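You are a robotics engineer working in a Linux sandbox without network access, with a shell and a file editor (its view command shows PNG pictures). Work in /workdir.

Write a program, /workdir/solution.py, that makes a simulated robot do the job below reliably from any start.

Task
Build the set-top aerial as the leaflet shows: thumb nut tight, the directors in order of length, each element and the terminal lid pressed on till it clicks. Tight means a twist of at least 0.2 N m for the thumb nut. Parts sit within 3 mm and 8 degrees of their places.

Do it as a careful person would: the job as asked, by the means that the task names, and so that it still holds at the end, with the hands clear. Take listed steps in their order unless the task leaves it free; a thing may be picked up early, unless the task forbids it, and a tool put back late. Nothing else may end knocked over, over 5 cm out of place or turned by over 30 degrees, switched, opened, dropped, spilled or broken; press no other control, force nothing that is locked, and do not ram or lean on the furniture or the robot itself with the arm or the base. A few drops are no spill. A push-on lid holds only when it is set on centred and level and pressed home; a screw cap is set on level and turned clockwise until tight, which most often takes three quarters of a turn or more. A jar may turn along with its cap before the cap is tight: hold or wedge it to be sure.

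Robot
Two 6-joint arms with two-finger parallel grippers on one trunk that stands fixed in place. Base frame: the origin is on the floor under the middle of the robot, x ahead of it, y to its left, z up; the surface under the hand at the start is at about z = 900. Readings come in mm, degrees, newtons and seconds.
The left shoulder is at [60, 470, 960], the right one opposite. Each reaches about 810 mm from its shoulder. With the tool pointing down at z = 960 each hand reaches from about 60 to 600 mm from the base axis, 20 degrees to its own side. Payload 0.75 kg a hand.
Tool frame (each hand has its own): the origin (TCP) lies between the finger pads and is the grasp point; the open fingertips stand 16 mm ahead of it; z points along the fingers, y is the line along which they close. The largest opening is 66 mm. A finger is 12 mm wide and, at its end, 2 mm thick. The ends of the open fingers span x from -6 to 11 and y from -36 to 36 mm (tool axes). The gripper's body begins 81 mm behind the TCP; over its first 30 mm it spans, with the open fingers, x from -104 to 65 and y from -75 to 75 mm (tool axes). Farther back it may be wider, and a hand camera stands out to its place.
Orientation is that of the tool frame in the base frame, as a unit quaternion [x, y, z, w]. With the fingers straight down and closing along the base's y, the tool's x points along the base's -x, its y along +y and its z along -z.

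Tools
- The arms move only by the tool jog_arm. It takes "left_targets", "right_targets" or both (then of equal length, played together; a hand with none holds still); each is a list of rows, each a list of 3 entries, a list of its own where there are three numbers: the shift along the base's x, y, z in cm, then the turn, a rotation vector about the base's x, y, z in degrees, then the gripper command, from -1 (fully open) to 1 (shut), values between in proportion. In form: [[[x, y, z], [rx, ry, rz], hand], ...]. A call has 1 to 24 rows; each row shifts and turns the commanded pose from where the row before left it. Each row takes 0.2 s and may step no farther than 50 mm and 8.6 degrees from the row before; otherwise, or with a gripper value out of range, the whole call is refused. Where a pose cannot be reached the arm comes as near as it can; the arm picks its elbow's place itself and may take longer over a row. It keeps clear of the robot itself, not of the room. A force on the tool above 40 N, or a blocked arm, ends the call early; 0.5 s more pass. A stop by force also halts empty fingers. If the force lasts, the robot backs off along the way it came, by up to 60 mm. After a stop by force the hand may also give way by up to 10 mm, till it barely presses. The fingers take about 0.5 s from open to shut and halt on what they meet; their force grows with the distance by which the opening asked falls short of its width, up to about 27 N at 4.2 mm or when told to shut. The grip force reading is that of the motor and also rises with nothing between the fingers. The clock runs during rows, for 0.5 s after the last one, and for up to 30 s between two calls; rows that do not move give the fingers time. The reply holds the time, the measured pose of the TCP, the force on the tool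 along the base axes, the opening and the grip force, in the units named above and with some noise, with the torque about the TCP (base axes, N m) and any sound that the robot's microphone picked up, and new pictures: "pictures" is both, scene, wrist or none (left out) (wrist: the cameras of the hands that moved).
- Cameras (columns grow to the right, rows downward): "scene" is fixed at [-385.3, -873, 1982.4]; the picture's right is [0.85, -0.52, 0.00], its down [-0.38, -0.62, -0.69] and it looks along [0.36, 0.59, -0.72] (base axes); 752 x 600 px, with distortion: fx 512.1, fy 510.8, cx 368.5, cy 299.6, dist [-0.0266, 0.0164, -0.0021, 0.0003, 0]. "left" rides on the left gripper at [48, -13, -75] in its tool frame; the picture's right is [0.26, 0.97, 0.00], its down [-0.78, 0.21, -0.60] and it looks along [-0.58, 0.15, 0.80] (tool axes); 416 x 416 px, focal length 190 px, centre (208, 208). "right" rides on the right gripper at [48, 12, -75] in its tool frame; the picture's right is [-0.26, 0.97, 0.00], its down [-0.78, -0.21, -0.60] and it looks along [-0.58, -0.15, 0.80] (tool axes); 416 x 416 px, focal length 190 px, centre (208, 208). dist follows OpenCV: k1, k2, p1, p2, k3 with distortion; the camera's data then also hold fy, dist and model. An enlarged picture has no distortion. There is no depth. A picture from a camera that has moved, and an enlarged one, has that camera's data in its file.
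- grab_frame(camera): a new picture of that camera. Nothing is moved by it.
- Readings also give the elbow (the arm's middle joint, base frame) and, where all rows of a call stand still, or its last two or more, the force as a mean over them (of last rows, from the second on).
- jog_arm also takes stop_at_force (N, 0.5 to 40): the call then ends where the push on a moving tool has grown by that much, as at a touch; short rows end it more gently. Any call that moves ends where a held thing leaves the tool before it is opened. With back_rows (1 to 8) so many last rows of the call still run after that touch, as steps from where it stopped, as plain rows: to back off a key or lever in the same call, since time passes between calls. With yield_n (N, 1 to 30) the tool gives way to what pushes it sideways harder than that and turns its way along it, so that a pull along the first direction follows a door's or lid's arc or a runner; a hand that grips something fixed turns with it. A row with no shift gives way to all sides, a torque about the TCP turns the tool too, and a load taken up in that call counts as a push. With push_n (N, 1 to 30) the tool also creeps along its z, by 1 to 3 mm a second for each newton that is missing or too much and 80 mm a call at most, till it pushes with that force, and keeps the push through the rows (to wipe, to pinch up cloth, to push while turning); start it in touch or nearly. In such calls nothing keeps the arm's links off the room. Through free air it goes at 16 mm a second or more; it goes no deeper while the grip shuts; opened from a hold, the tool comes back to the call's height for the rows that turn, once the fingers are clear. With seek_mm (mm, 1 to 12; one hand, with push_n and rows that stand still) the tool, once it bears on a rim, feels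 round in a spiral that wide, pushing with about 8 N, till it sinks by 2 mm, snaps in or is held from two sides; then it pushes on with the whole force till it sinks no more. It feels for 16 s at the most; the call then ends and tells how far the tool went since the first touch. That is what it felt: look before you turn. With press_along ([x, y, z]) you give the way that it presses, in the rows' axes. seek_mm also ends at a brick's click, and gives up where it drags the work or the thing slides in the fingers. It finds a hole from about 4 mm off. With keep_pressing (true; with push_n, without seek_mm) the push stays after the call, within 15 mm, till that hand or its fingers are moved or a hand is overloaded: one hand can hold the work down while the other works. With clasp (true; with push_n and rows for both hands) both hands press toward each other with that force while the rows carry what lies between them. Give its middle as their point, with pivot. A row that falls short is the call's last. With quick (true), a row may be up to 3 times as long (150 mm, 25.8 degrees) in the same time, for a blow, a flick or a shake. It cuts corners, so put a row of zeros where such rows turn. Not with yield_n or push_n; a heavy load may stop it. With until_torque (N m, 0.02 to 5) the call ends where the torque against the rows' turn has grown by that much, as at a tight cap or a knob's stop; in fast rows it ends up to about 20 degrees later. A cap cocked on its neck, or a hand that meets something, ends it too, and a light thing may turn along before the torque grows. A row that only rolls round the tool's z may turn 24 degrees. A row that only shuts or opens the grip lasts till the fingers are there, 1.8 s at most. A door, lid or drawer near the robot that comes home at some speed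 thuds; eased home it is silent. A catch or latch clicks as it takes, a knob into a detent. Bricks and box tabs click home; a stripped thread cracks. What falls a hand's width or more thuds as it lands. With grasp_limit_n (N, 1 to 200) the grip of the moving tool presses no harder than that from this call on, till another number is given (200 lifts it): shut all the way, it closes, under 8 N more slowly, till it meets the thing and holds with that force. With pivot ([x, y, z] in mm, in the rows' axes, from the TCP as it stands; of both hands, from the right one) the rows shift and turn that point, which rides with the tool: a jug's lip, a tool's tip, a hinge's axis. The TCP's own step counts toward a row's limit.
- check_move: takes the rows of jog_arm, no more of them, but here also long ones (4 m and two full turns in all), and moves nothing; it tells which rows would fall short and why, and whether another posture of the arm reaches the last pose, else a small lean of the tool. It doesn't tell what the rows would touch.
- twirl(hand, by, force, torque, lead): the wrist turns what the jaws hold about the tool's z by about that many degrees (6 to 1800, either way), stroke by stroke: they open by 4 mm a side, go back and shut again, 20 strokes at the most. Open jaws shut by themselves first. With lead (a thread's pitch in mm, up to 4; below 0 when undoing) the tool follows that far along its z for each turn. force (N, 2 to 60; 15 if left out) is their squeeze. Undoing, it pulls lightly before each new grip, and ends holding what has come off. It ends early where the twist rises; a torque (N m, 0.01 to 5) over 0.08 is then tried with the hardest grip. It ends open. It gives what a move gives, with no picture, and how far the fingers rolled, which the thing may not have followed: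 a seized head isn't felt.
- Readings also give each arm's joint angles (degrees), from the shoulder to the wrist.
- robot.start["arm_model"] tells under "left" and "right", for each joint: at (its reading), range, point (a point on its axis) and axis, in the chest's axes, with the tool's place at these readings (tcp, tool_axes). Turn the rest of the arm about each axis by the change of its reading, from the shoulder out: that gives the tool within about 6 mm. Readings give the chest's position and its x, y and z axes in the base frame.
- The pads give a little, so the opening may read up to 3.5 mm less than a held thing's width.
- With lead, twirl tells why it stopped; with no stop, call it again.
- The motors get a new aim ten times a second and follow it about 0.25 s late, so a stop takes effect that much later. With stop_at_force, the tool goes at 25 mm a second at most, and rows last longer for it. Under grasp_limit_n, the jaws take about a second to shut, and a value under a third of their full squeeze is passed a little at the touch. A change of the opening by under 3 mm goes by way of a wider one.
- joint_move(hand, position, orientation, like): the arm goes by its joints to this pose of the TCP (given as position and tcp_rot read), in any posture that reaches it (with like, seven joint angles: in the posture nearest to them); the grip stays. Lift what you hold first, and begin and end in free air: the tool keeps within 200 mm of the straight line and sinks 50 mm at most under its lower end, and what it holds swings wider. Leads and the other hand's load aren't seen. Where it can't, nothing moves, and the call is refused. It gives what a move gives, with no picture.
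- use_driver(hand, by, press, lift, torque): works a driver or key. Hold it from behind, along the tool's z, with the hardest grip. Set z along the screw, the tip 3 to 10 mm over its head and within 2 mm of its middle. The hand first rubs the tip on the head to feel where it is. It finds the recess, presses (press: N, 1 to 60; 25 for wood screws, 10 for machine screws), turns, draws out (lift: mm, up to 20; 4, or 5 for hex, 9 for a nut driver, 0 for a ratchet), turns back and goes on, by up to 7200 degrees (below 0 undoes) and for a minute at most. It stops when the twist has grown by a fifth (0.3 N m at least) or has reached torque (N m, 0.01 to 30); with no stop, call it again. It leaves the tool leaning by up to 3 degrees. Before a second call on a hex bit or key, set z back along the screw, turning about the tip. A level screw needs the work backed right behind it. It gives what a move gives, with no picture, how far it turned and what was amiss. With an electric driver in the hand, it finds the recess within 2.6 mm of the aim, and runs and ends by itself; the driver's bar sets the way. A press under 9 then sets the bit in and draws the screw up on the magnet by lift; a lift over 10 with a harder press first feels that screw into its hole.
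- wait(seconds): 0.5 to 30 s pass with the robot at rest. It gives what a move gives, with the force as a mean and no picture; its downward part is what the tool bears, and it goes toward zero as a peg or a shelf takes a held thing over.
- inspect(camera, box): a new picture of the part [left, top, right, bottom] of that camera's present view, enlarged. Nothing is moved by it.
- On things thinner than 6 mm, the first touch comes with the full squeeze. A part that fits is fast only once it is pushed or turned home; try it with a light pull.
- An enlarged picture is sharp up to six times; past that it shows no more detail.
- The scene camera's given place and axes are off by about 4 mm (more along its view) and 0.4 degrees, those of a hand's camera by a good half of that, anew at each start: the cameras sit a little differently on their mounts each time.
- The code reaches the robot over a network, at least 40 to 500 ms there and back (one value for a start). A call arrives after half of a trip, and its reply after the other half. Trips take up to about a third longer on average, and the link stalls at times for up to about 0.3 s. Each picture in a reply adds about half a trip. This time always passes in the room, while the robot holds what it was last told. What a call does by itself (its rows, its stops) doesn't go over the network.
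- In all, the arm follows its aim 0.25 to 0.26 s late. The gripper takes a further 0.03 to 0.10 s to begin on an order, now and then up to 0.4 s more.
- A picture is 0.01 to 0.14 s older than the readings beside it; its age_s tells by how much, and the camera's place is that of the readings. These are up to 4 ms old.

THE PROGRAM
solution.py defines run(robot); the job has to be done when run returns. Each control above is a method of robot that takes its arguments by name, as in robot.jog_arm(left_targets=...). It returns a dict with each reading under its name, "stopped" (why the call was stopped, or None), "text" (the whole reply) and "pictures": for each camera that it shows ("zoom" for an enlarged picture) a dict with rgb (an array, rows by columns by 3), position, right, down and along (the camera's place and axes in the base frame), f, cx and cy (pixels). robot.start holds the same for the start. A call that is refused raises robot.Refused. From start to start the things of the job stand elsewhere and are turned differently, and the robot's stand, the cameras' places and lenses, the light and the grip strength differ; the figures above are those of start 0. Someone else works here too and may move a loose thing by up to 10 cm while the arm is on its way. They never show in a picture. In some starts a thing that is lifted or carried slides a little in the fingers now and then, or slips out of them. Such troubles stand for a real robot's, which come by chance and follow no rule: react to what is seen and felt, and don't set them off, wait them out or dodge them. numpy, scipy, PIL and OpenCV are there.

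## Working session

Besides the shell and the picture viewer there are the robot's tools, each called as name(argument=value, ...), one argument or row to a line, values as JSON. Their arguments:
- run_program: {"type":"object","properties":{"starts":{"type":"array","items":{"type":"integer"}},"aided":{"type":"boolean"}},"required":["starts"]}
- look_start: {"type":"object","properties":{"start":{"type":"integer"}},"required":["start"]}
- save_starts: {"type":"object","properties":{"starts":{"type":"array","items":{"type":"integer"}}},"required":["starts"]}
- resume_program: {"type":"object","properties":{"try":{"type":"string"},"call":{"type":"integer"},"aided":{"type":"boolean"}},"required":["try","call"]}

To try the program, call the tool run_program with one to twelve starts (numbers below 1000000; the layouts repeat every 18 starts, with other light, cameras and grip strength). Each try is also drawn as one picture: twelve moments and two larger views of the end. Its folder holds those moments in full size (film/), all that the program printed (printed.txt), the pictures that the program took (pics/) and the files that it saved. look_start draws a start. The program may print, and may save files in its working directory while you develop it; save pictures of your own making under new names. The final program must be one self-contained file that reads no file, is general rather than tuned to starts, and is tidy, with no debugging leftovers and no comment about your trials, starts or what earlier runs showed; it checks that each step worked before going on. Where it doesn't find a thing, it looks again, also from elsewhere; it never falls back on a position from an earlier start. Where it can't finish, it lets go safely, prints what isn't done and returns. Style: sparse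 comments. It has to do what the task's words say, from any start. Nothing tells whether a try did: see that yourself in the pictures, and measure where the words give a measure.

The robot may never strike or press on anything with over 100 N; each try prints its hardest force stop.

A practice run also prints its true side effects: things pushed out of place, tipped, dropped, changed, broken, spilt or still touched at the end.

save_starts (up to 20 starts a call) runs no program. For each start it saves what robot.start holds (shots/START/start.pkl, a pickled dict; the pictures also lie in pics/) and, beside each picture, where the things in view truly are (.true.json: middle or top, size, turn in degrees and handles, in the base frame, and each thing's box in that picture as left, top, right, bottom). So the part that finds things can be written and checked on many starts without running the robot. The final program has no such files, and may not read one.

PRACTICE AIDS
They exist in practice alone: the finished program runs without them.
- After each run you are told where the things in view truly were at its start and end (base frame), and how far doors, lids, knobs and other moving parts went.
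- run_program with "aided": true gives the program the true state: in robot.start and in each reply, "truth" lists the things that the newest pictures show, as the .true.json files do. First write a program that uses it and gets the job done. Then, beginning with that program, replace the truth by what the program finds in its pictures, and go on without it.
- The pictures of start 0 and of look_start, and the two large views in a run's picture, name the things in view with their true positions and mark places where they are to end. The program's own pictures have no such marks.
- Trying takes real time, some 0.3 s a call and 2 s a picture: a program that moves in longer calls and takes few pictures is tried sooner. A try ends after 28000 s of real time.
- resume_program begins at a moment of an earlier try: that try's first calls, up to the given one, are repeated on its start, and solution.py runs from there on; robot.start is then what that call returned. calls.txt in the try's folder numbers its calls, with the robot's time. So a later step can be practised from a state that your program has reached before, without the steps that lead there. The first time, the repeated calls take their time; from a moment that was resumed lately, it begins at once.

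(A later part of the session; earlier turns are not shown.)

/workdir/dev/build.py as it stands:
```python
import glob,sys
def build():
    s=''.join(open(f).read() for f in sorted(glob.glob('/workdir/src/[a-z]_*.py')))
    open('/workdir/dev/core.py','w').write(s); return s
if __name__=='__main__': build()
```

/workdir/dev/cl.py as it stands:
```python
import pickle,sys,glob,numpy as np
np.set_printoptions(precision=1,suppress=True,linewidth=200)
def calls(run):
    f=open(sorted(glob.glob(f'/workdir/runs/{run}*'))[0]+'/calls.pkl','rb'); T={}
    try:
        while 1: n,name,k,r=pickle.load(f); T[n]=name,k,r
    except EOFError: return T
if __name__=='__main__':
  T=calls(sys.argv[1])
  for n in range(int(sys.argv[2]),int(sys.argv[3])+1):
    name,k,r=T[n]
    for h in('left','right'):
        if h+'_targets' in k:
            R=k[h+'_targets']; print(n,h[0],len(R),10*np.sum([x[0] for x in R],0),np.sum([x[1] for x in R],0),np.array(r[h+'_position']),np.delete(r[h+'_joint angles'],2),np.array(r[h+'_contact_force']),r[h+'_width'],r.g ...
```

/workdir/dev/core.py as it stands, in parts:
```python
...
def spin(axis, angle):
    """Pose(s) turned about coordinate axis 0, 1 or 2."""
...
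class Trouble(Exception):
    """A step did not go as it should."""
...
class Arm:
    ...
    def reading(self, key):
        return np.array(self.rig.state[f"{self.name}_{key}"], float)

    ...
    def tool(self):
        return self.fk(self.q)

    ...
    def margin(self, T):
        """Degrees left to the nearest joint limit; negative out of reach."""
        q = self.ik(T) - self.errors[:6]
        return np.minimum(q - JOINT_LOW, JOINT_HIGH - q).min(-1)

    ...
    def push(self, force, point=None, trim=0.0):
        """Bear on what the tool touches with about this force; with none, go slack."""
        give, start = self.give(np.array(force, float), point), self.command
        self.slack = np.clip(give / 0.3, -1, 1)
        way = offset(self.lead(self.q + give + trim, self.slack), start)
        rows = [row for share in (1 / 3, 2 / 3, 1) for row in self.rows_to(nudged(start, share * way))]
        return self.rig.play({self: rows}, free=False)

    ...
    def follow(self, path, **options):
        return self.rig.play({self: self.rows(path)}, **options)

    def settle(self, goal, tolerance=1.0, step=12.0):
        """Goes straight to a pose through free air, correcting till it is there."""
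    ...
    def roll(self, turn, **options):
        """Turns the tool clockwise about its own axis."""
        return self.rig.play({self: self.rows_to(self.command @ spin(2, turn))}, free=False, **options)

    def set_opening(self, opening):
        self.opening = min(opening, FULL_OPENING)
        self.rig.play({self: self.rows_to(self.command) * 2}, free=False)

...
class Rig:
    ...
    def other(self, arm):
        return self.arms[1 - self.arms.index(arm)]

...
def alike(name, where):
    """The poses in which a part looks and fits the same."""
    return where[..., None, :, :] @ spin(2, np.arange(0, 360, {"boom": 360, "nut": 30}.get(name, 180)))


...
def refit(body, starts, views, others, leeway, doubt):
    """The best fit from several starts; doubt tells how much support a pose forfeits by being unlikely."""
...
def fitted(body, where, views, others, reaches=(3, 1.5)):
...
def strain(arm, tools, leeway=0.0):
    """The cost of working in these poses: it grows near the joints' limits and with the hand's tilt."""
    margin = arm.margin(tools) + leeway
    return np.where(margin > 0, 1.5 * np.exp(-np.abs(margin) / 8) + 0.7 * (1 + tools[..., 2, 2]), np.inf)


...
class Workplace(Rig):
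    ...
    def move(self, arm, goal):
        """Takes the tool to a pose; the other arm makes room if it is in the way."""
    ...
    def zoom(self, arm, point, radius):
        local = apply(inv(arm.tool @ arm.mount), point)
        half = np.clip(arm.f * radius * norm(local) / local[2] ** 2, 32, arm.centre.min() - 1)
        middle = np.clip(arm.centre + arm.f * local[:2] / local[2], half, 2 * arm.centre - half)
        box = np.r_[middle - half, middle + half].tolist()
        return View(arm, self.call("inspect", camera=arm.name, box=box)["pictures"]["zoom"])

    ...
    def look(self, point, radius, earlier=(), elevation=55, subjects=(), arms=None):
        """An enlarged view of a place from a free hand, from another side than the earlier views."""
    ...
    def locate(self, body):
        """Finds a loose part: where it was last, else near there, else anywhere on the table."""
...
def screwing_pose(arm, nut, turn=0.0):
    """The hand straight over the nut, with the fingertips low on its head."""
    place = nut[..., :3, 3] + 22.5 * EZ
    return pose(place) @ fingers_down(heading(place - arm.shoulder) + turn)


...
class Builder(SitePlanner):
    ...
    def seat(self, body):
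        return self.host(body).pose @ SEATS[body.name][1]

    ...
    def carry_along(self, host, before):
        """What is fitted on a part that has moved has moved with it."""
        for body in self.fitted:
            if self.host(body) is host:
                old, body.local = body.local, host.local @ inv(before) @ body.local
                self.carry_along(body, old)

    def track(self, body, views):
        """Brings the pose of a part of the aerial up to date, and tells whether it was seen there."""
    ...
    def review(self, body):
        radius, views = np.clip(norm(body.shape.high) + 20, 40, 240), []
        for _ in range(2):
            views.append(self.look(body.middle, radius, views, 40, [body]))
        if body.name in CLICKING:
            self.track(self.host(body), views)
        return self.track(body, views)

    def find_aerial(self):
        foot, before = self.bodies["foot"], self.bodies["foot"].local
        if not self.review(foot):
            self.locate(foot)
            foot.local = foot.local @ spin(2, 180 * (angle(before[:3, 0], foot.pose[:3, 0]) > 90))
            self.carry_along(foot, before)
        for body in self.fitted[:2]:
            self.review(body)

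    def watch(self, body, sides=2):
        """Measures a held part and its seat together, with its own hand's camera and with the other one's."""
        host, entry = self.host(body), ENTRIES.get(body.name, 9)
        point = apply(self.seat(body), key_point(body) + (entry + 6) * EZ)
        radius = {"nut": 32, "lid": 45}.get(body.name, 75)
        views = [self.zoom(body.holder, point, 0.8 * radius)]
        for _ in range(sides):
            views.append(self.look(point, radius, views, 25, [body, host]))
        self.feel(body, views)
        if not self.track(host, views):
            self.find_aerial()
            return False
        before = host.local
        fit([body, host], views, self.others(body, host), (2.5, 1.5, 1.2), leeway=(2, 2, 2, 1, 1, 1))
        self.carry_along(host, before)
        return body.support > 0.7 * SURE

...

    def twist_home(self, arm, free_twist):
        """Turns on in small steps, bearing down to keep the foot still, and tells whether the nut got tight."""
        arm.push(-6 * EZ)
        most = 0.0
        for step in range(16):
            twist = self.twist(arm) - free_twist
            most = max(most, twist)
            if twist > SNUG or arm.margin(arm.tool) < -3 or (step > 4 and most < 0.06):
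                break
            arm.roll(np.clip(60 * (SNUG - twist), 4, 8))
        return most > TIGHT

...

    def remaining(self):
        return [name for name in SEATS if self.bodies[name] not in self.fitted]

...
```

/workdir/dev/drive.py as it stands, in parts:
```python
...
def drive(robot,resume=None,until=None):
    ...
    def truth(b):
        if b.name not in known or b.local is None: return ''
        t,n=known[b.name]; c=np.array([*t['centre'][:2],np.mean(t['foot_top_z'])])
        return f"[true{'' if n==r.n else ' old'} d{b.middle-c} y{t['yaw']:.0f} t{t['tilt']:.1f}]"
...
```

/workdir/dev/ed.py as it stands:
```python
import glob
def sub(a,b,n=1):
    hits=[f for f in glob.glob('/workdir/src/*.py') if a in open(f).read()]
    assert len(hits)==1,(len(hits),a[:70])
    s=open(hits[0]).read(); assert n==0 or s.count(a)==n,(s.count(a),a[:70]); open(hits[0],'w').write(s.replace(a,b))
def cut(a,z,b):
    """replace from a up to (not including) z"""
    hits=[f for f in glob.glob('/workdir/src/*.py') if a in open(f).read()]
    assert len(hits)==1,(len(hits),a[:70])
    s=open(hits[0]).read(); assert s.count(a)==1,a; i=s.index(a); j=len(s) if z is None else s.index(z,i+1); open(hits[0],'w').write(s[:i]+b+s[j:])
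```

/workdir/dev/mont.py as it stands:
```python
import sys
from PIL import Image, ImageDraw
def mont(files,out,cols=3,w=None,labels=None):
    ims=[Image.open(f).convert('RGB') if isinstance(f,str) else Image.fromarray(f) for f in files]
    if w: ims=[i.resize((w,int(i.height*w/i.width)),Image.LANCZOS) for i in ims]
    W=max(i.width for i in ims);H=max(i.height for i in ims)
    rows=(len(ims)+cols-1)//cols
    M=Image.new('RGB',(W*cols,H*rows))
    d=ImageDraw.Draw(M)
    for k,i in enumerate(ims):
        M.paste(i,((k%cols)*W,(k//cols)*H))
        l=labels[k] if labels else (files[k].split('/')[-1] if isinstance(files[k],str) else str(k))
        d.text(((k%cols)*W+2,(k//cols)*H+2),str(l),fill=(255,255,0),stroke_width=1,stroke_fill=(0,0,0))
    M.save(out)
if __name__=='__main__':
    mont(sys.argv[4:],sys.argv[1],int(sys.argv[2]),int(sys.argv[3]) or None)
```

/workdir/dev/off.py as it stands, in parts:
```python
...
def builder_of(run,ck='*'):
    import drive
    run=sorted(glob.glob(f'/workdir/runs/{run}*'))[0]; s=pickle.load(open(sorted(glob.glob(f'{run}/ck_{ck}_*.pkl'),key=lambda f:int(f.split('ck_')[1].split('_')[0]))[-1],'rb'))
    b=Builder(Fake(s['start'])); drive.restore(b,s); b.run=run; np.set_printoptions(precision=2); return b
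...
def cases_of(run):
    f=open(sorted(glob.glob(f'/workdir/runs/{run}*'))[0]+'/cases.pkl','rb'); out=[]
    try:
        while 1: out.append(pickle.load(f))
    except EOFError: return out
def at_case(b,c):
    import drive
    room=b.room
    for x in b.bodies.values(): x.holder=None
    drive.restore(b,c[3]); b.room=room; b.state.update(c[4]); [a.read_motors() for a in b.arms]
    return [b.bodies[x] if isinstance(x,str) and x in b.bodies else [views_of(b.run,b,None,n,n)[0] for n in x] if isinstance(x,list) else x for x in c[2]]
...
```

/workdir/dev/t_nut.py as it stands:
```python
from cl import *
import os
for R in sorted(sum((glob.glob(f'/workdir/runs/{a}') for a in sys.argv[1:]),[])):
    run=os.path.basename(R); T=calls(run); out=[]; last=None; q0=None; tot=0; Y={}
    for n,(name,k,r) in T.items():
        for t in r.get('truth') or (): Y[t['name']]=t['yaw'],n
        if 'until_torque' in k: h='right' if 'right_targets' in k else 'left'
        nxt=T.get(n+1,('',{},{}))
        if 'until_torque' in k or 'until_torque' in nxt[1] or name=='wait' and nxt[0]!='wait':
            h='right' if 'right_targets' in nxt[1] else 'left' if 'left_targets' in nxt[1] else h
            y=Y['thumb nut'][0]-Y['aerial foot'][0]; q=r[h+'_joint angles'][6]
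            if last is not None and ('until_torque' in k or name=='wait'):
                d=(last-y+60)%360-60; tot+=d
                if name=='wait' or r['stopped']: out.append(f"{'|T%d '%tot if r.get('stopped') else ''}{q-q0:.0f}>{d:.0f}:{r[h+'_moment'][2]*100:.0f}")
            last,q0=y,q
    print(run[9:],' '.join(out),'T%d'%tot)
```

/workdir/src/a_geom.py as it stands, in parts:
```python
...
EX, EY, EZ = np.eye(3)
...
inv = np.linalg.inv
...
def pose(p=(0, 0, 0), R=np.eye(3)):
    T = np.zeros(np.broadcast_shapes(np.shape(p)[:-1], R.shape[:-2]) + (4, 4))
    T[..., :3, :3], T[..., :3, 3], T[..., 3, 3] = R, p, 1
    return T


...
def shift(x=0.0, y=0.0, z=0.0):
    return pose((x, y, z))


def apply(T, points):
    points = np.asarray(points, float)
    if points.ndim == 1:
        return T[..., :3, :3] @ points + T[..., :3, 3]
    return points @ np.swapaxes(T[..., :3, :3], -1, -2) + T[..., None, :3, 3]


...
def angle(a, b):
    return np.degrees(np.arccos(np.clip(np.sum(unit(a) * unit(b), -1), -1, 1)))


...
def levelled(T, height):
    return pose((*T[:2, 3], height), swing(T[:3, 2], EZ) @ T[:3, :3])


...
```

```bash
cd /workdir/dev; sed -i "s/t\['yaw'\],n/t.get('yaw'),n/" t_nut.py; python t_nut.py '030*' '029*' '028*'
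```

```text
108 |T2179 98>92:-15 -1>-1:-1 7>6:10 8>7:17 5>4:23 3>2:24 3>3:25 T2200
109 |T2187 96>99:-7 -1>0:1 6>6:23 3>4:27 3>2:25 3>1:27 3>1:24 3>1:23 4>0:17 6>6:34 T2208
110 |T2225 15>11:-15 -1>0:-7 7>5:7 8>6:15 8>7:20 4>1:26 3>2:28 3>2:27 3>1:27 3>1:23 3>1:22 3>0:27 3>0:18 7>6:39 T2257
111 |T2187 9>6:-25 -1>-1:-9 7>4:7 9>-4:-6 7>4:11 7>6:20 5>5:22 3>2:23 3>2:24 T2205
112 |T2175 17>10:-13 -1>-1:-8 7>5:13 8>6:16 7>6:22 4>3:27 3>1:21 3>1:17 5>1:22 4>0:19 7>3:35 T2200
113 |T2178 104>104:-1 -0>0:-1 7>7:20 5>4:19 3>1:20 4>0:20 7>-3:-2 |T2188 11>1:-12 -1>-1:-1 6>5:22 3>2:26 T2194
114 |T2180 -129>126:-3 0>-1:0 -7>4:14 -7>7:22 -3>2:23 -2>2:26 T2194
116 |T2211 137>135:-2 -0>0:0 7>5:17 6>4:22 3>3:20 3>2:26 T2225
117 -0>-1:0 7>7:11 8>6:20 3>2:23 3>2:24 T2229
125 |T2194 17>10:-3 -0>-1:-3 7>6:11 8>4:14 8>5:19 6>4:22 3>1:20 4>0:19 6>5:35 T2218
131  T0
132 |T2188 -123>120:-10 1>0:-3 -7>4:15 -8>5:14 -8>2:18 -7>0:9 -7>6:27 -4>4:32 T2209
133 |T2176 131>120:4 -0>0:-1 7>5:14 8>6:25 4>3:28 4>3:34 T2193
136 |T2224 19>11:-16 -0>0:-6 7>6:13 8>6:16 8>5:20 6>1:22 6>1:23 4>4:29 T2247
137 -1>0:-1 7>6:17 8>7:23 5>5:27 4>3:26 4>2:34 T2218
138 0>0:4 7>5:11 8>6:17 8>1:18 9>-1:16 7>6:28 4>3:29 4>-1:7 T2202
139 |T2136 61>58:-23 -1>-1:-2 7>6:19 8>7:24 6>4:28 4>1:21 7>1:24 7>-1:6 7>5:27 T2158
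140 |T2212 135>131:-1 -0>0:2 7>5:17 8>6:20 8>1:19 8>2:26 4>3:35 T2229
141 |T2187 15>8:-15 -1>-1:-12 7>6:14 8>6:18 6>5:26 4>3:29 4>3:31 4>1:29 4>1:28 4>1:21 7>-1:9 8>2:12 8>0:22 7>0:23 5>5:51 |T2216 4>-2:-8 -0>0:-2 6>5:27 4>0:30 4>1:27 5>-1:14 8>0:18 7>1:20 8>1:29 3>3:39 |T2226 8>0:-6 -0>0:-1 6>4:32 4>1:36 T2231
142 |T2183 100>100:-3 -0>0:1 7>3:10 9>-2:-1 7>4:15 8>6:23 4>4:28 4>3:30 T2201
143 |T2189 130>128:-11 -0>0:-9 6>6:19 7>6:27 4>3:29 4>3:34 T2207
0 |T2187 89>90:-1 0>0:4 7>7:24 8>4:22 5>1:20 6>1:23 7>2:28 4>3:33 T2205
131 |T2334 130>123:-16 -0>0:-9 6>6:16 8>5:19 8>6:23 5>5:29 4>1:24 6>0:25 5>1:21 7>-2:9 8>0:13 8>1:18 7>1:19 7>6:30 T2364
136 |T2222 16>13:-16 -1>-1:-5 7>6:14 7>7:18 8>6:24 4>2:29 4>1:27 4>1:25 5>1:21 6>1:21 4>3:32 T2249
145 |T2191 124>123:-14 -0>-1:-2 7>6:11 8>6:15 8>6:21 4>2:28 4>2:23 4>1:27 4>1:25 4>1:23 5>0:25 4>3:36 T2218
146 |T2202 137>131:-5 -0>0:5 8>2:14 8>0:13 7>6:18 6>5:24 4>4:24 4>7:45 T2226
147 |T2185 115>104:2 0>0:-2 7>4:9 8>5:16 8>2:16 8>0:12 7>7:22 5>0:16 7>0:21 8>1:23 3>2:36 |T2204 6>-2:-33 -2>-1:-17 7>0:-4 7>4:7 8>4:2 8>7:7 8>9:12 8>7:12 8>8:15 7>8:20 8>7:17 9>9:17 8>8:19 8>7:21 8>8:17 8>8:20 6>6:28 T2303
151 |T2192 124>121:0 -0>0:3 7>3:13 8>7:16 7>6:29 4>1:26 4>1:25 4>1:25 4>0:20 6>5:35 T2216
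153 |T2193 128>128:-13 -0>0:-1 6>5:22 6>5:23 4>4:34 T2207
155 |T2186 115>112:-2 -0>0:-5 7>6:16 7>5:24 6>4:28 4>1:24 5>1:22 7>-1:10 6>6:35 T2208
161 |T2182 128>126:-5 -0>0:-3 7>4:15 8>4:20 7>2:19 8>0:12 7>6:30 4>3:29 T2201
4 |T2331 104>95:-2 0>0:-3 7>6:11 7>7:18 8>7:24 6>4:32 4>3:35 T2358
```

```bash
cd /workdir/dev; cat > t_nut2.py <<'E'
from cl import *
import os
for R in sorted(sum((glob.glob(f'/workdir/runs/{a}') for a in sys.argv[1:]),[])):
    run=os.path.basename(R); T=calls(run); last=None; tot=0; Y={}; P=[]; Z=[]
    N=[n for n in T if 'until_torque' in T[n][1] or T[n][0]=='wait']
    if not N: continue
    for n,(name,k,r) in T.items():
        for t in r.get('truth') or (): Y[t['name']]=t
        if n>N[-1]+1 or 'thumb nut' not in Y or 'aerial foot' not in Y: continue
        nut,foot=Y['thumb nut'],Y['aerial foot']
        if last is None and not(n>N[0]-60 and 1030<nut['centre'][2]<1039 and np.hypot(*np.subtract(nut['centre'],foot['centre'])[:2])<8): continue
        y=nut['yaw']-foot['yaw']
        if last is not None: lo=60 if 'until_torque' in k else 200; tot+=(last-y+lo)%360-lo
        else: z0=nut['foot_top_z']
        last=y
        if 'until_torque' in k: h='right' if 'right_targets' in k else 'left'
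        if name=='wait': P.append((tot,r[h+'_moment'][2]))
    P=np.array(P).reshape(-1,3,2).mean(1); up=np.r_[False,np.diff(np.maximum.accumulate(P[:,0]))>2.5]
    print(run[9:],z0,nut['foot_top_z'],' '.join(f'{a:.0f}:{b*100:.0f}' for a,b in P[up]),'end',tot)
E
python t_nut2.py '030*' '029*' '028*'
```

```text
108 [1030.0, 1045.0] [1023.0, 1038.0] 2175:14 2182:21 2186:28 end 2189.0
109 [1029.0, 1044.0] [1023.0, 1038.0] 2181:24 2184:28 2196:41 end 2193.0
110 [1029.0, 1044.0] [1022.0, 1038.0] 2170:9 2176:15 2183:25 2196:44 end 2194.0
111 [1029.0, 1044.0] [1023.0, 1038.0] 2175:4 2181:20 2186:27 end 2189.0
112 [1030.0, 1045.0] [1023.0, 1038.0] 2171:13 2177:19 2183:22 2186:27 end 2189.0
113 [1029.0, 1044.0] [1023.0, 1038.0] 2178:20 2183:25 2187:25 end 2187.0
114 [1029.0, 1044.0] [1023.0, 1038.0] 2182:18 2189:26 end 2192.0
116 [1029.0, 1044.0] [1023.0, 1038.0] 2179:19 2183:26 end 2185.0
117 [1029.0, 1044.0] [1023.0, 1038.0] 2174:14 2181:23 end 2183.0
125 [1029.0, 1045.0] [1023.0, 1038.0] 2173:9 2177:17 2182:20 2185:26 2192:38 end 2190.0
132 [1029.0, 1044.0] [1023.0, 1038.0] 2179:16 2184:20 2192:30 2196:36 end 2195.0
133 [1029.0, 1045.0] [1023.0, 1038.0] 2168:20 2174:27 2177:33 2179:37 end 2178.0
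136 [1030.0, 1046.0] [1023.0, 1038.0] 2173:14 2178:20 2184:25 2190:35 end 2188.0
137 [1030.0, 1045.0] [1023.0, 1038.0] 2176:19 2183:26 2187:31 2190:32 2193:37 end 2191.0
138 [1029.0, 1045.0] [1023.0, 1038.0] 2173:14 2178:18 2185:30 2188:34 end 2187.0
139 [1029.0, 1044.0] [1023.0, 1038.0] 2177:19 2184:25 2187:32 2194:36 end 2192.0
140 [1030.0, 1046.0] [1023.0, 1038.0] 2177:20 2183:22 2189:35 end 2188.0
141 [1029.0, 1044.0] [1023.0, 1038.0] 2175:14 2181:24 2186:29 2189:33 2201:54 2207:46 end 2206.0
142 [1029.0, 1044.0] [1023.0, 1038.0] 2178:13 2186:25 2189:31 2192:34 end 2190.0
143 [1030.0, 1045.0] [1023.0, 1038.0] 2180:21 2186:32 2189:33 2192:37 end 2189.0
0 [1029.0, 1044.0] [1023.0, 1038.0] 2183:22 2187:26 2194:37 end 2191.0
131 [1030.0, 1045.0] [1023.0, 1038.0] 2172:18 2178:21 2184:26 2189:34 2196:37 end 2195.0
136 [1029.0, 1044.0] [1023.0, 1038.0] 2173:15 2180:20 2186:28 2195:37 end 2192.0
145 [1029.0, 1045.0] [1023.0, 1038.0] 2176:16 2182:21 2188:27 2198:40 end 2196.0
146 [1029.0, 1044.0] [1023.0, 1038.0] 2182:24 2187:30 2191:25 2198:48 end 2195.0
147 [1030.0, 1046.0] [1022.0, 1038.0] 2175:14 2181:19 2190:29 2193:41 2203:8 2211:12 2219:12 2227:16 2234:21 2242:21 2251:18 2259:20 2266:23 2274:23 2282:24 2288:34 end 2289.0
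151 [1029.0, 1044.0] [1023.0, 1038.0] 2175:18 2182:22 2187:32 2196:43 end 2194.0
153 [1030.0, 1045.0] [1023.0, 1038.0] 2180:23 2185:27 2189:37 end 2188.0
155 [1030.0, 1047.0] [1023.0, 1038.0] 2178:19 2183:25 2187:30 2193:40 end 2191.0
161 [1029.0, 1044.0] [1023.0, 1038.0] 2179:14 2183:22 2190:32 2194:35 end 2192.0
4 [1030.0, 1046.0] [1023.0, 1038.0] 2172:11 2179:18 2185:25 2190:33 2193:39 end 2191.0
```

```bash
cd /workdir; python dev/cl.py 030_start147 619 686 | cut -c1-140 | sed 's/\[0. 0. 0.\]//'; for r in runs/030* runs/029*; do echo -n "$(basename $r | cut -c10-) "; awk '/^< *track nut/{match($0,/\(.* y/); split(substr($0,RSTART+1,RLENGTH),a," "); match($0,/d\[.*\] y/); split(substr($0,RSTART+2,RLENGTH-5),d," ")} /^> *twist_home/{printf "[dz %s] ",d[3]} /^#.*jog_/{z=$6+0; f=$9+0} /^< *twist (left|right)/{printf "%.1f/%.0f ",z-1038.5-d[3],f} END{print ""}' $r/log.txt; done
```

```text
619 r 17  [   1.2    7.4 -139.8] [ 447.1 -148.1 1046.3] [  39.1   32.3   45.3    1.7  102.4 -145.9] [-0.1 -0.4  0.2] 24.0  stopped
620 r 3 [  2.5   0.3 -22.6] [-1.9  2.2 -0.2] [ 448.6 -147.5 1045.8] [  39.    32.5   45.     1.7  102.3 -146.7] [-5.6 -3.6 14.2] 23.9   
624 r 1  [-0.2  0.1 -8. ] [ 450.1 -147.4 1042.2] [  38.9   33.4   44.3    1.7  102.8 -140.8] [-4.7 -4.6 10.9] 23.4   
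628 r 1  [-0.2  0.1 -8. ] [ 450.1 -147.2 1041.2] [  38.9   33.5   44.2    1.8  102.9 -133.5] [ 1.9  0.3 15.1] 23.3   
632 r 1  [-0.2  0.1 -8. ] [ 449.7 -147.5 1040. ] [  38.8   33.5   44.5    2.   102.8 -125.3] [ 4.5  1.6 14.8] 23.3   
636 r 1  [-0.2  0.1 -8. ] [ 449.8 -147.6 1039.9] [  38.8   33.3   44.8    2.   102.5 -117.8] [-4.1 -4.7  9.5] 23.3   
640 r 1  [-0.2  0.1 -8. ] [ 450.1 -147.9 1039.8] [  38.6   33.3   44.8    2.3  102.4 -109.7] [ 3.6  1.  15. ] 23.3   
644 r 1  [-0.2  0.1 -8. ] [ 450.1 -147.9 1039.8] [  38.6   33.3   45.     2.3  102.3 -101.7] [ 0.9 -0.3 14. ] 23.3   
648 r 1  [-0.2  0.1 -8. ] [ 450.2 -148.2 1039.8] [ 38.5  32.9  45.5   2.5 101.9 -93.9] [ 5.2  3.8 17.9] 23.3   
652 r 1  [-0.2  0.1 -8. ] [ 450.1 -148.2 1039.7] [ 38.6  32.9  45.7   2.4 101.8 -86.6] [-1.1 -2.6 10.8] 23.4   
656 r 1  [-0.2  0.1 -8. ] [ 449.9 -148.5 1039.7] [ 38.5  32.5  46.3   2.5 101.3 -78.9] [ 3.7  1.  14.6] 23.4   
660 r 1  [-0.2  0.1 -8. ] [ 449.8 -148.4 1039.7] [ 38.6  32.5  46.4   2.5 101.3 -70.7] [-1.6 -2.4 10.5] 23.4   
664 r 1  [-0.2  0.1 -8. ] [ 449.6 -148.6 1039.7] [ 38.6  32.1  46.9   2.5 100.8 -62.8] [ 5.5  2.6 17.5] 23.4   
668 r 1  [-0.2  0.1 -8. ] [ 449.7 -148.6 1039.7] [ 38.5  32.3  46.7   2.6 101.  -55.1] [-6.5 -6.8  9.9] 23.3   
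672 r 1  [-0.2  0.1 -7.8] [ 449.5 -148.7 1039.6] [ 38.5  32.1  47.1   2.6 100.7 -47.8] [ 4.   0.8 17.7] 23.3   
676 r 1  [-0.2  0.1 -7.8] [ 449.1 -148.8 1039.6] [ 38.6  31.9  47.4   2.5 100.5 -39.9] [ 5.1  0.5 16.2] 23.3   
680 r 1  [-0.2  0.1 -7.2] [ 448.8 -148.7 1039.8] [ 38.6  31.7  47.6   2.5 100.4 -32.3] [ 3.3  1.7 17.3] 23.3   
684 r 1  [-0.1  0.1 -4. ] [ 448.7 -148.6 1039.8] [ 38.6  31.7  47.7   2.5 100.3 -28.8] [-2.6 -2.4 13.2] 23.6   
685 r 2  [0. 0. 0.] [ 448.7 -148.8 1040.1] [ 38.6  31.6  47.7   2.4 100.3 -29. ] [3.7 2.9 2. ] 40.4   ['right hand out of reach, a
686 r 3 [ 3.2 -1.6 27.6] [ 1.9 -1.4  5.4] [ 450.1 -148.  1050.5] [ 38.2  30.8  47.2   3.3  99.8 -34.7] [-6.2 -5.6 -5. ] 40.4   
0 [dz 0.4] 4.1/18 3.9/12 3.5/15 2.9/12 2.8/11 2.5/12 2.4/11 
131 [dz 0.1] 6.0/14 5.7/6 5.6/16 5.3/2 5.2/8 5.0/11 4.6/6 4.9/3 4.3/7 4.6/10 4.3/8 4.4/1 4.3/15 
136 [dz -0.7] 7.3/4 7.3/7 7.1/4 7.1/1 7.0/2 7.0/2 6.8/11 6.8/4 7.0/4 7.0/1 
145 [dz 0.5] 3.9/11 3.7/9 3.3/14 3.2/12 3.2/5 3.2/11 3.1/9 3.1/9 2.9/6 2.9/10 2.9/8 
146 [dz 0.5] 5.9/12 0.9/6 -1.3/5 -1.4/5 -1.3/4 -1.3/6 -1.5/4 
147 [dz 0.5] 8.3/15 7.5/17 7.1/15 6.8/17 6.5/9 6.7/8 6.4/10 6.4/14 6.6/17 6.6/14 [dz 0.3] 7.0/14 3.4/11 2.4/15 1.2/15 1.1/10 1.0/15 1.0/14 1.0/18 0.9/11 0.9/15 0.9/10 0.9/18 0.9/10 0.8/18 0.8/16 1.0/17 
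151 [dz 0.7] 4.8/18 3.1/14 2.9/14 2.8/16 2.8/15 2.7/18 2.8/14 2.7/20 2.8/13 
153 [dz 0.4] 7.6/17 7.2/15 7.0/17 6.8/17 
155 [dz -0.5] 5.7/4 5.6/3 5.9/5 5.7/6 5.6/3 5.6/5 5.5/9 5.5/4 
161 [dz 0.6] 10.5/15 9.4/21 8.0/14 7.0/20 6.9/15 6.9/14 6.8/13 
4 [dz -0.3] 9.2/18 8.1/14 7.8/20 7.4/14 7.2/19 7.0/20 
131 
132 [dz 0.4] 5.0/12 4.4/12 3.6/15 2.0/10 1.9/12 1.8/9 1.8/13 
133 [dz -0.4] 4.0/15 4.0/6 3.9/8 3.8/7 3.8/6 
136 [dz 0.8] 4.9/9 4.9/10 4.8/4 4.6/6 4.8/4 4.8/6 4.8/4 
137 [dz -0.3] 7.4/5 7.2/2 7.1/5 7.1/8 7.1/5 7.0/7 
138 [dz 0.] 5.6/12 5.0/7 4.8/11 4.2/13 3.9/7 3.9/7 3.8/11 4.0/11 
139 [dz 0.2] 7.6/9 7.1/5 7.1/7 6.8/3 6.9/11 6.6/11 6.4/4 6.4/14 
140 [dz 1.1] 4.3/2 3.9/11 3.9/6 3.8/8 3.9/5 3.9/0 
141 [dz 0.1] 5.2/4 5.2/5 5.2/2 5.2/4 5.2/1 5.0/8 4.9/9 5.0/1 5.1/8 4.8/10 4.9/10 5.3/12 5.2/6 5.3/3 [dz -0.1] 4.7/11 4.7/10 4.6/11 4.4/15 4.1/10 4.3/7 4.4/12 4.2/12 4.0/10 [dz -0.1] 0.6/4 0.4/8 0.4/1 
142 [dz 0.5] 5.1/6 5.0/5 4.8/5 4.7/6 4.6/2 4.6/5 4.5/5 
143 [dz 0.6] 6.9/15 7.0/4 6.9/4 6.8/9 6.5/14 
```

```bash
cd /workdir/dev; python - <<'E'
from ed import *
cut('    def twist_home(self, arm, free_twist):','    def remaining(self):','''    def has_nut(self, arm):
        """Whether the fingers are square on the nut and clear of the boom, whose rubbing would pass for twist."""
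        return abs(arm.width - NUT_WIDTH) < 3 and apply(arm.tool, FINGERTIP)[2] > self.seat(self.bodies["nut"])[2, 3] + 1.5

    def twist_home(self, arm, free_twist):
        """Turns on in small steps, bearing down to keep the foot still, and tells whether the nut got tight."""
        arm.push(-3.5 * EZ)
        most = 0.0
        for step in range(16):
            if not self.has_nut(arm):
                break
            twist = self.twist(arm) - free_twist
            most = max(most, twist)
            if twist > SNUG or arm.margin(arm.tool) < -3 or (step > 4 and most < 0.06):
                break
            arm.roll(np.clip(60 * (SNUG - twist), 4, 8))
        arm.push((0, 0, 0))
        return most > TIGHT

    def stroke(self, arm, twists):
        """Grips the nut and turns it as far as the wrist goes, or till it is tight."""
        arm.set_opening(0)
        for _ in range(2):
            if abs(arm.width - NUT_WIDTH) > 3:
                raise Trouble("the fingers have no hold on the nut")
            if arm.roll(STROKE / 2, until_torque=0.11)["stopped"] or arm.reading("moment")[2] > np.median(twists) + 0.1:
                self.tight = self.twist_home(arm, np.median(twists))
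                break
            twists.append(arm.reading("moment")[2])
        arm.set_opening(NUT_WIDTH + SLACK)

    def tighten(self):
        nut, twists = self.bodies["nut"], [0.05]
        if self.setbacks:
            self.find_aerial()
        arm = min(self.arms, key=lambda arm: strain(arm, screwing_pose(arm, nut.pose)))
        for strokes in range(16):
            if self.tight:
                return self.find_aerial()
            above, arm.opening = shift(z=12) @ screwing_pose(arm, nut.pose, 150), NUT_WIDTH + SLACK
            if strokes:
                arm.follow(arm.arc(arm.q, arm.ik(above)))
            else:
                self.move(arm, shift(z=6) @ above)
            if strokes % 3 == 0:
                own = self.zoom(arm, nut.middle, 30)
                nut.local = levelled(nut.local, nut.local[2, 3])
                if not self.track(nut, [own, self.look(nut.middle, 40, [own], 25, [nut], [self.other(arm)])]):
                    raise Trouble("the nut is not where it was")
            arm.settle(screwing_pose(arm, nut.pose, 150), 1.5, step=5)
            self.stroke(arm, twists)
            arm.settle(pose(above[:3, 3] + 12 * self.tight * EZ, arm.tool[:3, :3]), 3.5, step=6)
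            nut.local[2, 3] = max(nut.local[2, 3] - PITCH * STROKE / 360, self.seat(nut)[2, 3])
        raise Trouble("the nut does not get tight")

''')
cut('    def find_aerial(self):','    def watch(self','''    def orient_foot(self, before):
        """The foot looks the same both ways round; the boom on it tells which is which."""
        foot, boom = self.bodies["foot"], self.bodies["boom"]
        sites = alike("foot", foot.pose)
        merit = -angle(sites[:, :3, 0], before[:3, 0]) / 2000
        if boom in self.fitted:
            views = []
            for _ in range(3):
                views.append(self.look(apply(foot.pose, 115 * EZ), 300, views, 60))
            merit += [refit(boom, [site @ inv(before) @ boom.pose], views, [], (4, 4, 4, 1, 3, 3), lambda _: 0).support
                      for site in sites]
        foot.local = sites[merit.argmax()]

    def find_aerial(self):
        foot, before = self.bodies["foot"], self.bodies["foot"].local
        if not self.review(foot):
            try:
                self.locate(foot)
                self.orient_foot(before)
            finally:
                self.carry_along(foot, before)
        for body in self.fitted[:2]:
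            self.review(body)

''')
E
cat ../src/a_geom.py | sed -n 1,75p; ../dev/lg 030_start139 291 330 | cut -c1-140
```

```text
"""Builds the set-top aerial with two arms.

The arms calibrate themselves from their hand cameras, every part is located by fitting
its shape to pictures, and each fitting is watched and checked before the next one.
Units: mm, degrees, newtons.
"""
import contextlib
import copy
import functools
import itertools

import cv2
import numpy as np
from scipy import ndimage
from scipy.sparse.csgraph import dijkstra
from scipy.spatial import ConvexHull, cKDTree
from scipy.spatial.distance import cdist
from scipy.spatial.transform import Rotation

TABLE = 900.0
EX, EY, EZ = np.eye(3)
CHANCE = np.random.default_rng(0)
inv = np.linalg.inv


# ---------------------------------------------------------------- geometry

def norm(v):
    return np.linalg.norm(v, axis=-1)


def unit(v):
    v = np.asarray(v, float)
    return v / np.maximum(norm(v), 1e-9)[..., None]


def rot(vector):
    return Rotation.from_rotvec(np.array(vector, float), degrees=True).as_matrix()


def rotvec(R):
    return Rotation.from_matrix(R[..., :3, :3]).as_rotvec(degrees=True)


def pose(p=(0, 0, 0), R=np.eye(3)):
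    T = np.zeros(np.broadcast_shapes(np.shape(p)[:-1], R.shape[:-2]) + (4, 4))
    T[..., :3, :3], T[..., :3, 3], T[..., 3, 3] = R, p, 1
    return T


def spin(axis, angle):
    """Pose(s) turned about coordinate axis 0, 1 or 2."""
    c, s = np.cos(np.radians(angle)), np.sin(np.radians(angle))
    T = np.zeros(np.shape(angle) + (4, 4)) + np.eye(4)
    i, j = (axis + 1) % 3, (axis + 2) % 3
    T[..., i, i], T[..., i, j], T[..., j, i], T[..., j, j] = c, -s, s, c
    return T


def shift(x=0.0, y=0.0, z=0.0):
    return pose((x, y, z))


def apply(T, points):
    points = np.asarray(points, float)
    if points.ndim == 1:
        return T[..., :3, :3] @ points + T[..., :3, 3]
    return points @ np.swapaxes(T[..., :3, :3], -1, -2) + T[..., None, :3, 3]


def nudged(T, step):
    return pose(T[:3, 3] + step[..., :3], rot(step[..., 3:]) @ T[:3, :3])


def offset(A, B):ls: cannot access '/workdir/runs/030_start139*': No such file or directory
awk: fatal: cannot open file `/log.txt' for reading: No such file or directory
```

```bash
cd /workdir/dev; python - <<'E'
from ed import *
cut('    def orient_foot(self, before):','    def watch(self','''    def boom_reversed(self):
        """The foot looks the same both ways round; only the boom on it tells which is which."""
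        site, boom, views = self.bodies["foot"].pose, self.bodies["boom"], []
        for _ in range(3):
            views.append(self.look(apply(site, 115 * EZ), 300, views, 60))
        supposed, reverse = (refit(boom, [where], views, [], (4, 4, 4, 1, 3, 3), lambda _: 0).support
                             for where in alike("foot", site) @ inv(site) @ boom.pose)
        return reverse > supposed + 0.04

    def find_aerial(self):
        foot, before = self.bodies["foot"], self.bodies["foot"].local
        if not self.review(foot):
            self.locate(foot)
            foot.local = found = foot.local @ spin(2, 180 * (angle(before[:3, 0], foot.pose[:3, 0]) > 90))
            self.carry_along(foot, before)
            if self.bodies["boom"] in self.fitted and self.boom_reversed():
                foot.local = found @ spin(2, 180)
                self.carry_along(foot, found)
        for body in self.fitted[:2]:
            self.review(body)

''')
E
cat > t_rev.py <<'E'
from off import *
for run in ('030_start147','029_start139','030_start4','030_start131'):
    b=builder_of(run)
    for c in [c for c in cases_of(run) if c[1]=='track' and c[2][0]=='boom' and len(c[2][1])==2 and not any(a['held'] for a in c[3]['arms'])][:3]:
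        boom,views=at_case(b,c); site=b.bodies['foot'].pose
        print(run,c[0],[round(refit(boom,[w],views,[],(4,4,4,1,3,3),lambda _:0).support,2) for w in alike("foot", site) @ inv(site) @ boom.pose])
E
python t_rev.py;  ../dev/lg 029_start139 291 330 | cut -c1-140; ../dev/lg 030_start147 512 606 | cut -c1-140
```

```text
030_start147 349 [np.float64(0.27), np.float64(0.25)]
030_start147 610 [np.float64(0.15), np.float64(0.27)]
030_start147 697 [np.float64(0.42), np.float64(0.59)]
029_start139 215 [np.float64(0.19), np.float64(0.17)]
029_start139 314 [np.float64(0.62), np.float64(0.12)]
029_start139 403 [np.float64(0.31), np.float64(0.17)]
030_start4 217 [np.float64(0.23), np.float64(0.24)]
030_start4 337 [np.float64(0.46), np.float64(0.13)]
030_start4 413 [np.float64(0.15), np.float64(0.14)]
030_start131 259 [np.float64(0.36), np.float64(0.4)]
030_start131 345 [np.float64(0.61), np.float64(0.14)]
030_start131 480 [np.float64(0.26), np.float64(0.21)]
291 < track foot [v288 v291] -> False (316.8 -63.6 899.7 y86 t0.3) s0.66 [d[-10.3 -30.6 0.7] y118 t0.0] 
291 < review foot -> False 
291 > locate foot
294 < examine foot [] -> False (316.8 -63.6 899.7 y86 t0.3) s0.66 [d[-10.3 -30.6 0.7] y118 t0.0] 
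305 < examine foot [v293 v294 v295 v297 v299] -> True (321.0 -31.8 900.0 y119 t0.0) s0.53 [d[-6. 1.2 1. ] y118 t0.0] 
310 < track mast [v308 v310] -> True (321.4 -32.8 912.3 y118 t1.2) s0.59 [d[-6.5 1.2 -0.2] y118 t1.0] 
310 < review mast -> True 
314 < track boom [v312 v314] -> True (296.8 11.5 1003.6 y118 t6.8) s0.66 [d[-6.6 0.3 -1.5] y118 t7.0] 
314 < review boom -> True 
314 < find_aerial -> 8s
319 < track nut [v317 v319] -> True (319.6 -30.2 1027.0 y121 t1.5) s0.62 [d[-6.5 2. 0.5] y120 t1.0] 
512 < track foot [v509 v512] -> False (431.7 -144.8 899.8 y76 t0.1) s0.58 [d[-17.3 2.2 0.8] y14 t0.0] 
512 < review foot -> False 
512 > locate foot
516 < examine foot [] -> False (431.7 -144.8 899.8 y76 t0.1) s0.58 [d[-17.3 2.2 0.8] y14 t0.0] 
531 < examine foot [v514 v516 v517 v518 v521] -> False (451.2 -149.5 899.9 y13 t0.0) s0.40 [d[ 2.2 -2.5 0.9] y14 t0.0] 
545 < examine foot [v514 v516 v517 v518 v521] -> False (451.1 -149.5 899.6 y-166 t0.0) s0.39 [d[ 2.1 -2.5 0.6] y14 t0.0] 
559 < examine foot [v517 v518 v521 v525 v529] -> False (451.0 -149.4 899.5 y13 t0.0) s0.41 [d[ 2. -2.4 0.5] y14 t0.0] 
574 < examine foot [v533 v535 v537 v539 v542] -> False (451.1 -149.6 899.5 y-167 t0.0) s0.40 [d[ 2.1 -2.6 0.5] y14 t0.0] 
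589 < examine foot [v547 v548 v551 v554 v556] -> False (451.2 -149.5 899.6 y-167 t0.0) s0.40 [d[ 2.2 -2.5 0.6] y14 t0.0] 
604 < examine foot [v561 v563 v566 v569 v572] -> True (450.9 -149.8 899.8 y14 t0.0) s0.47 [d[ 1.9 -2.8 0.8] y14 t0.0] 
```

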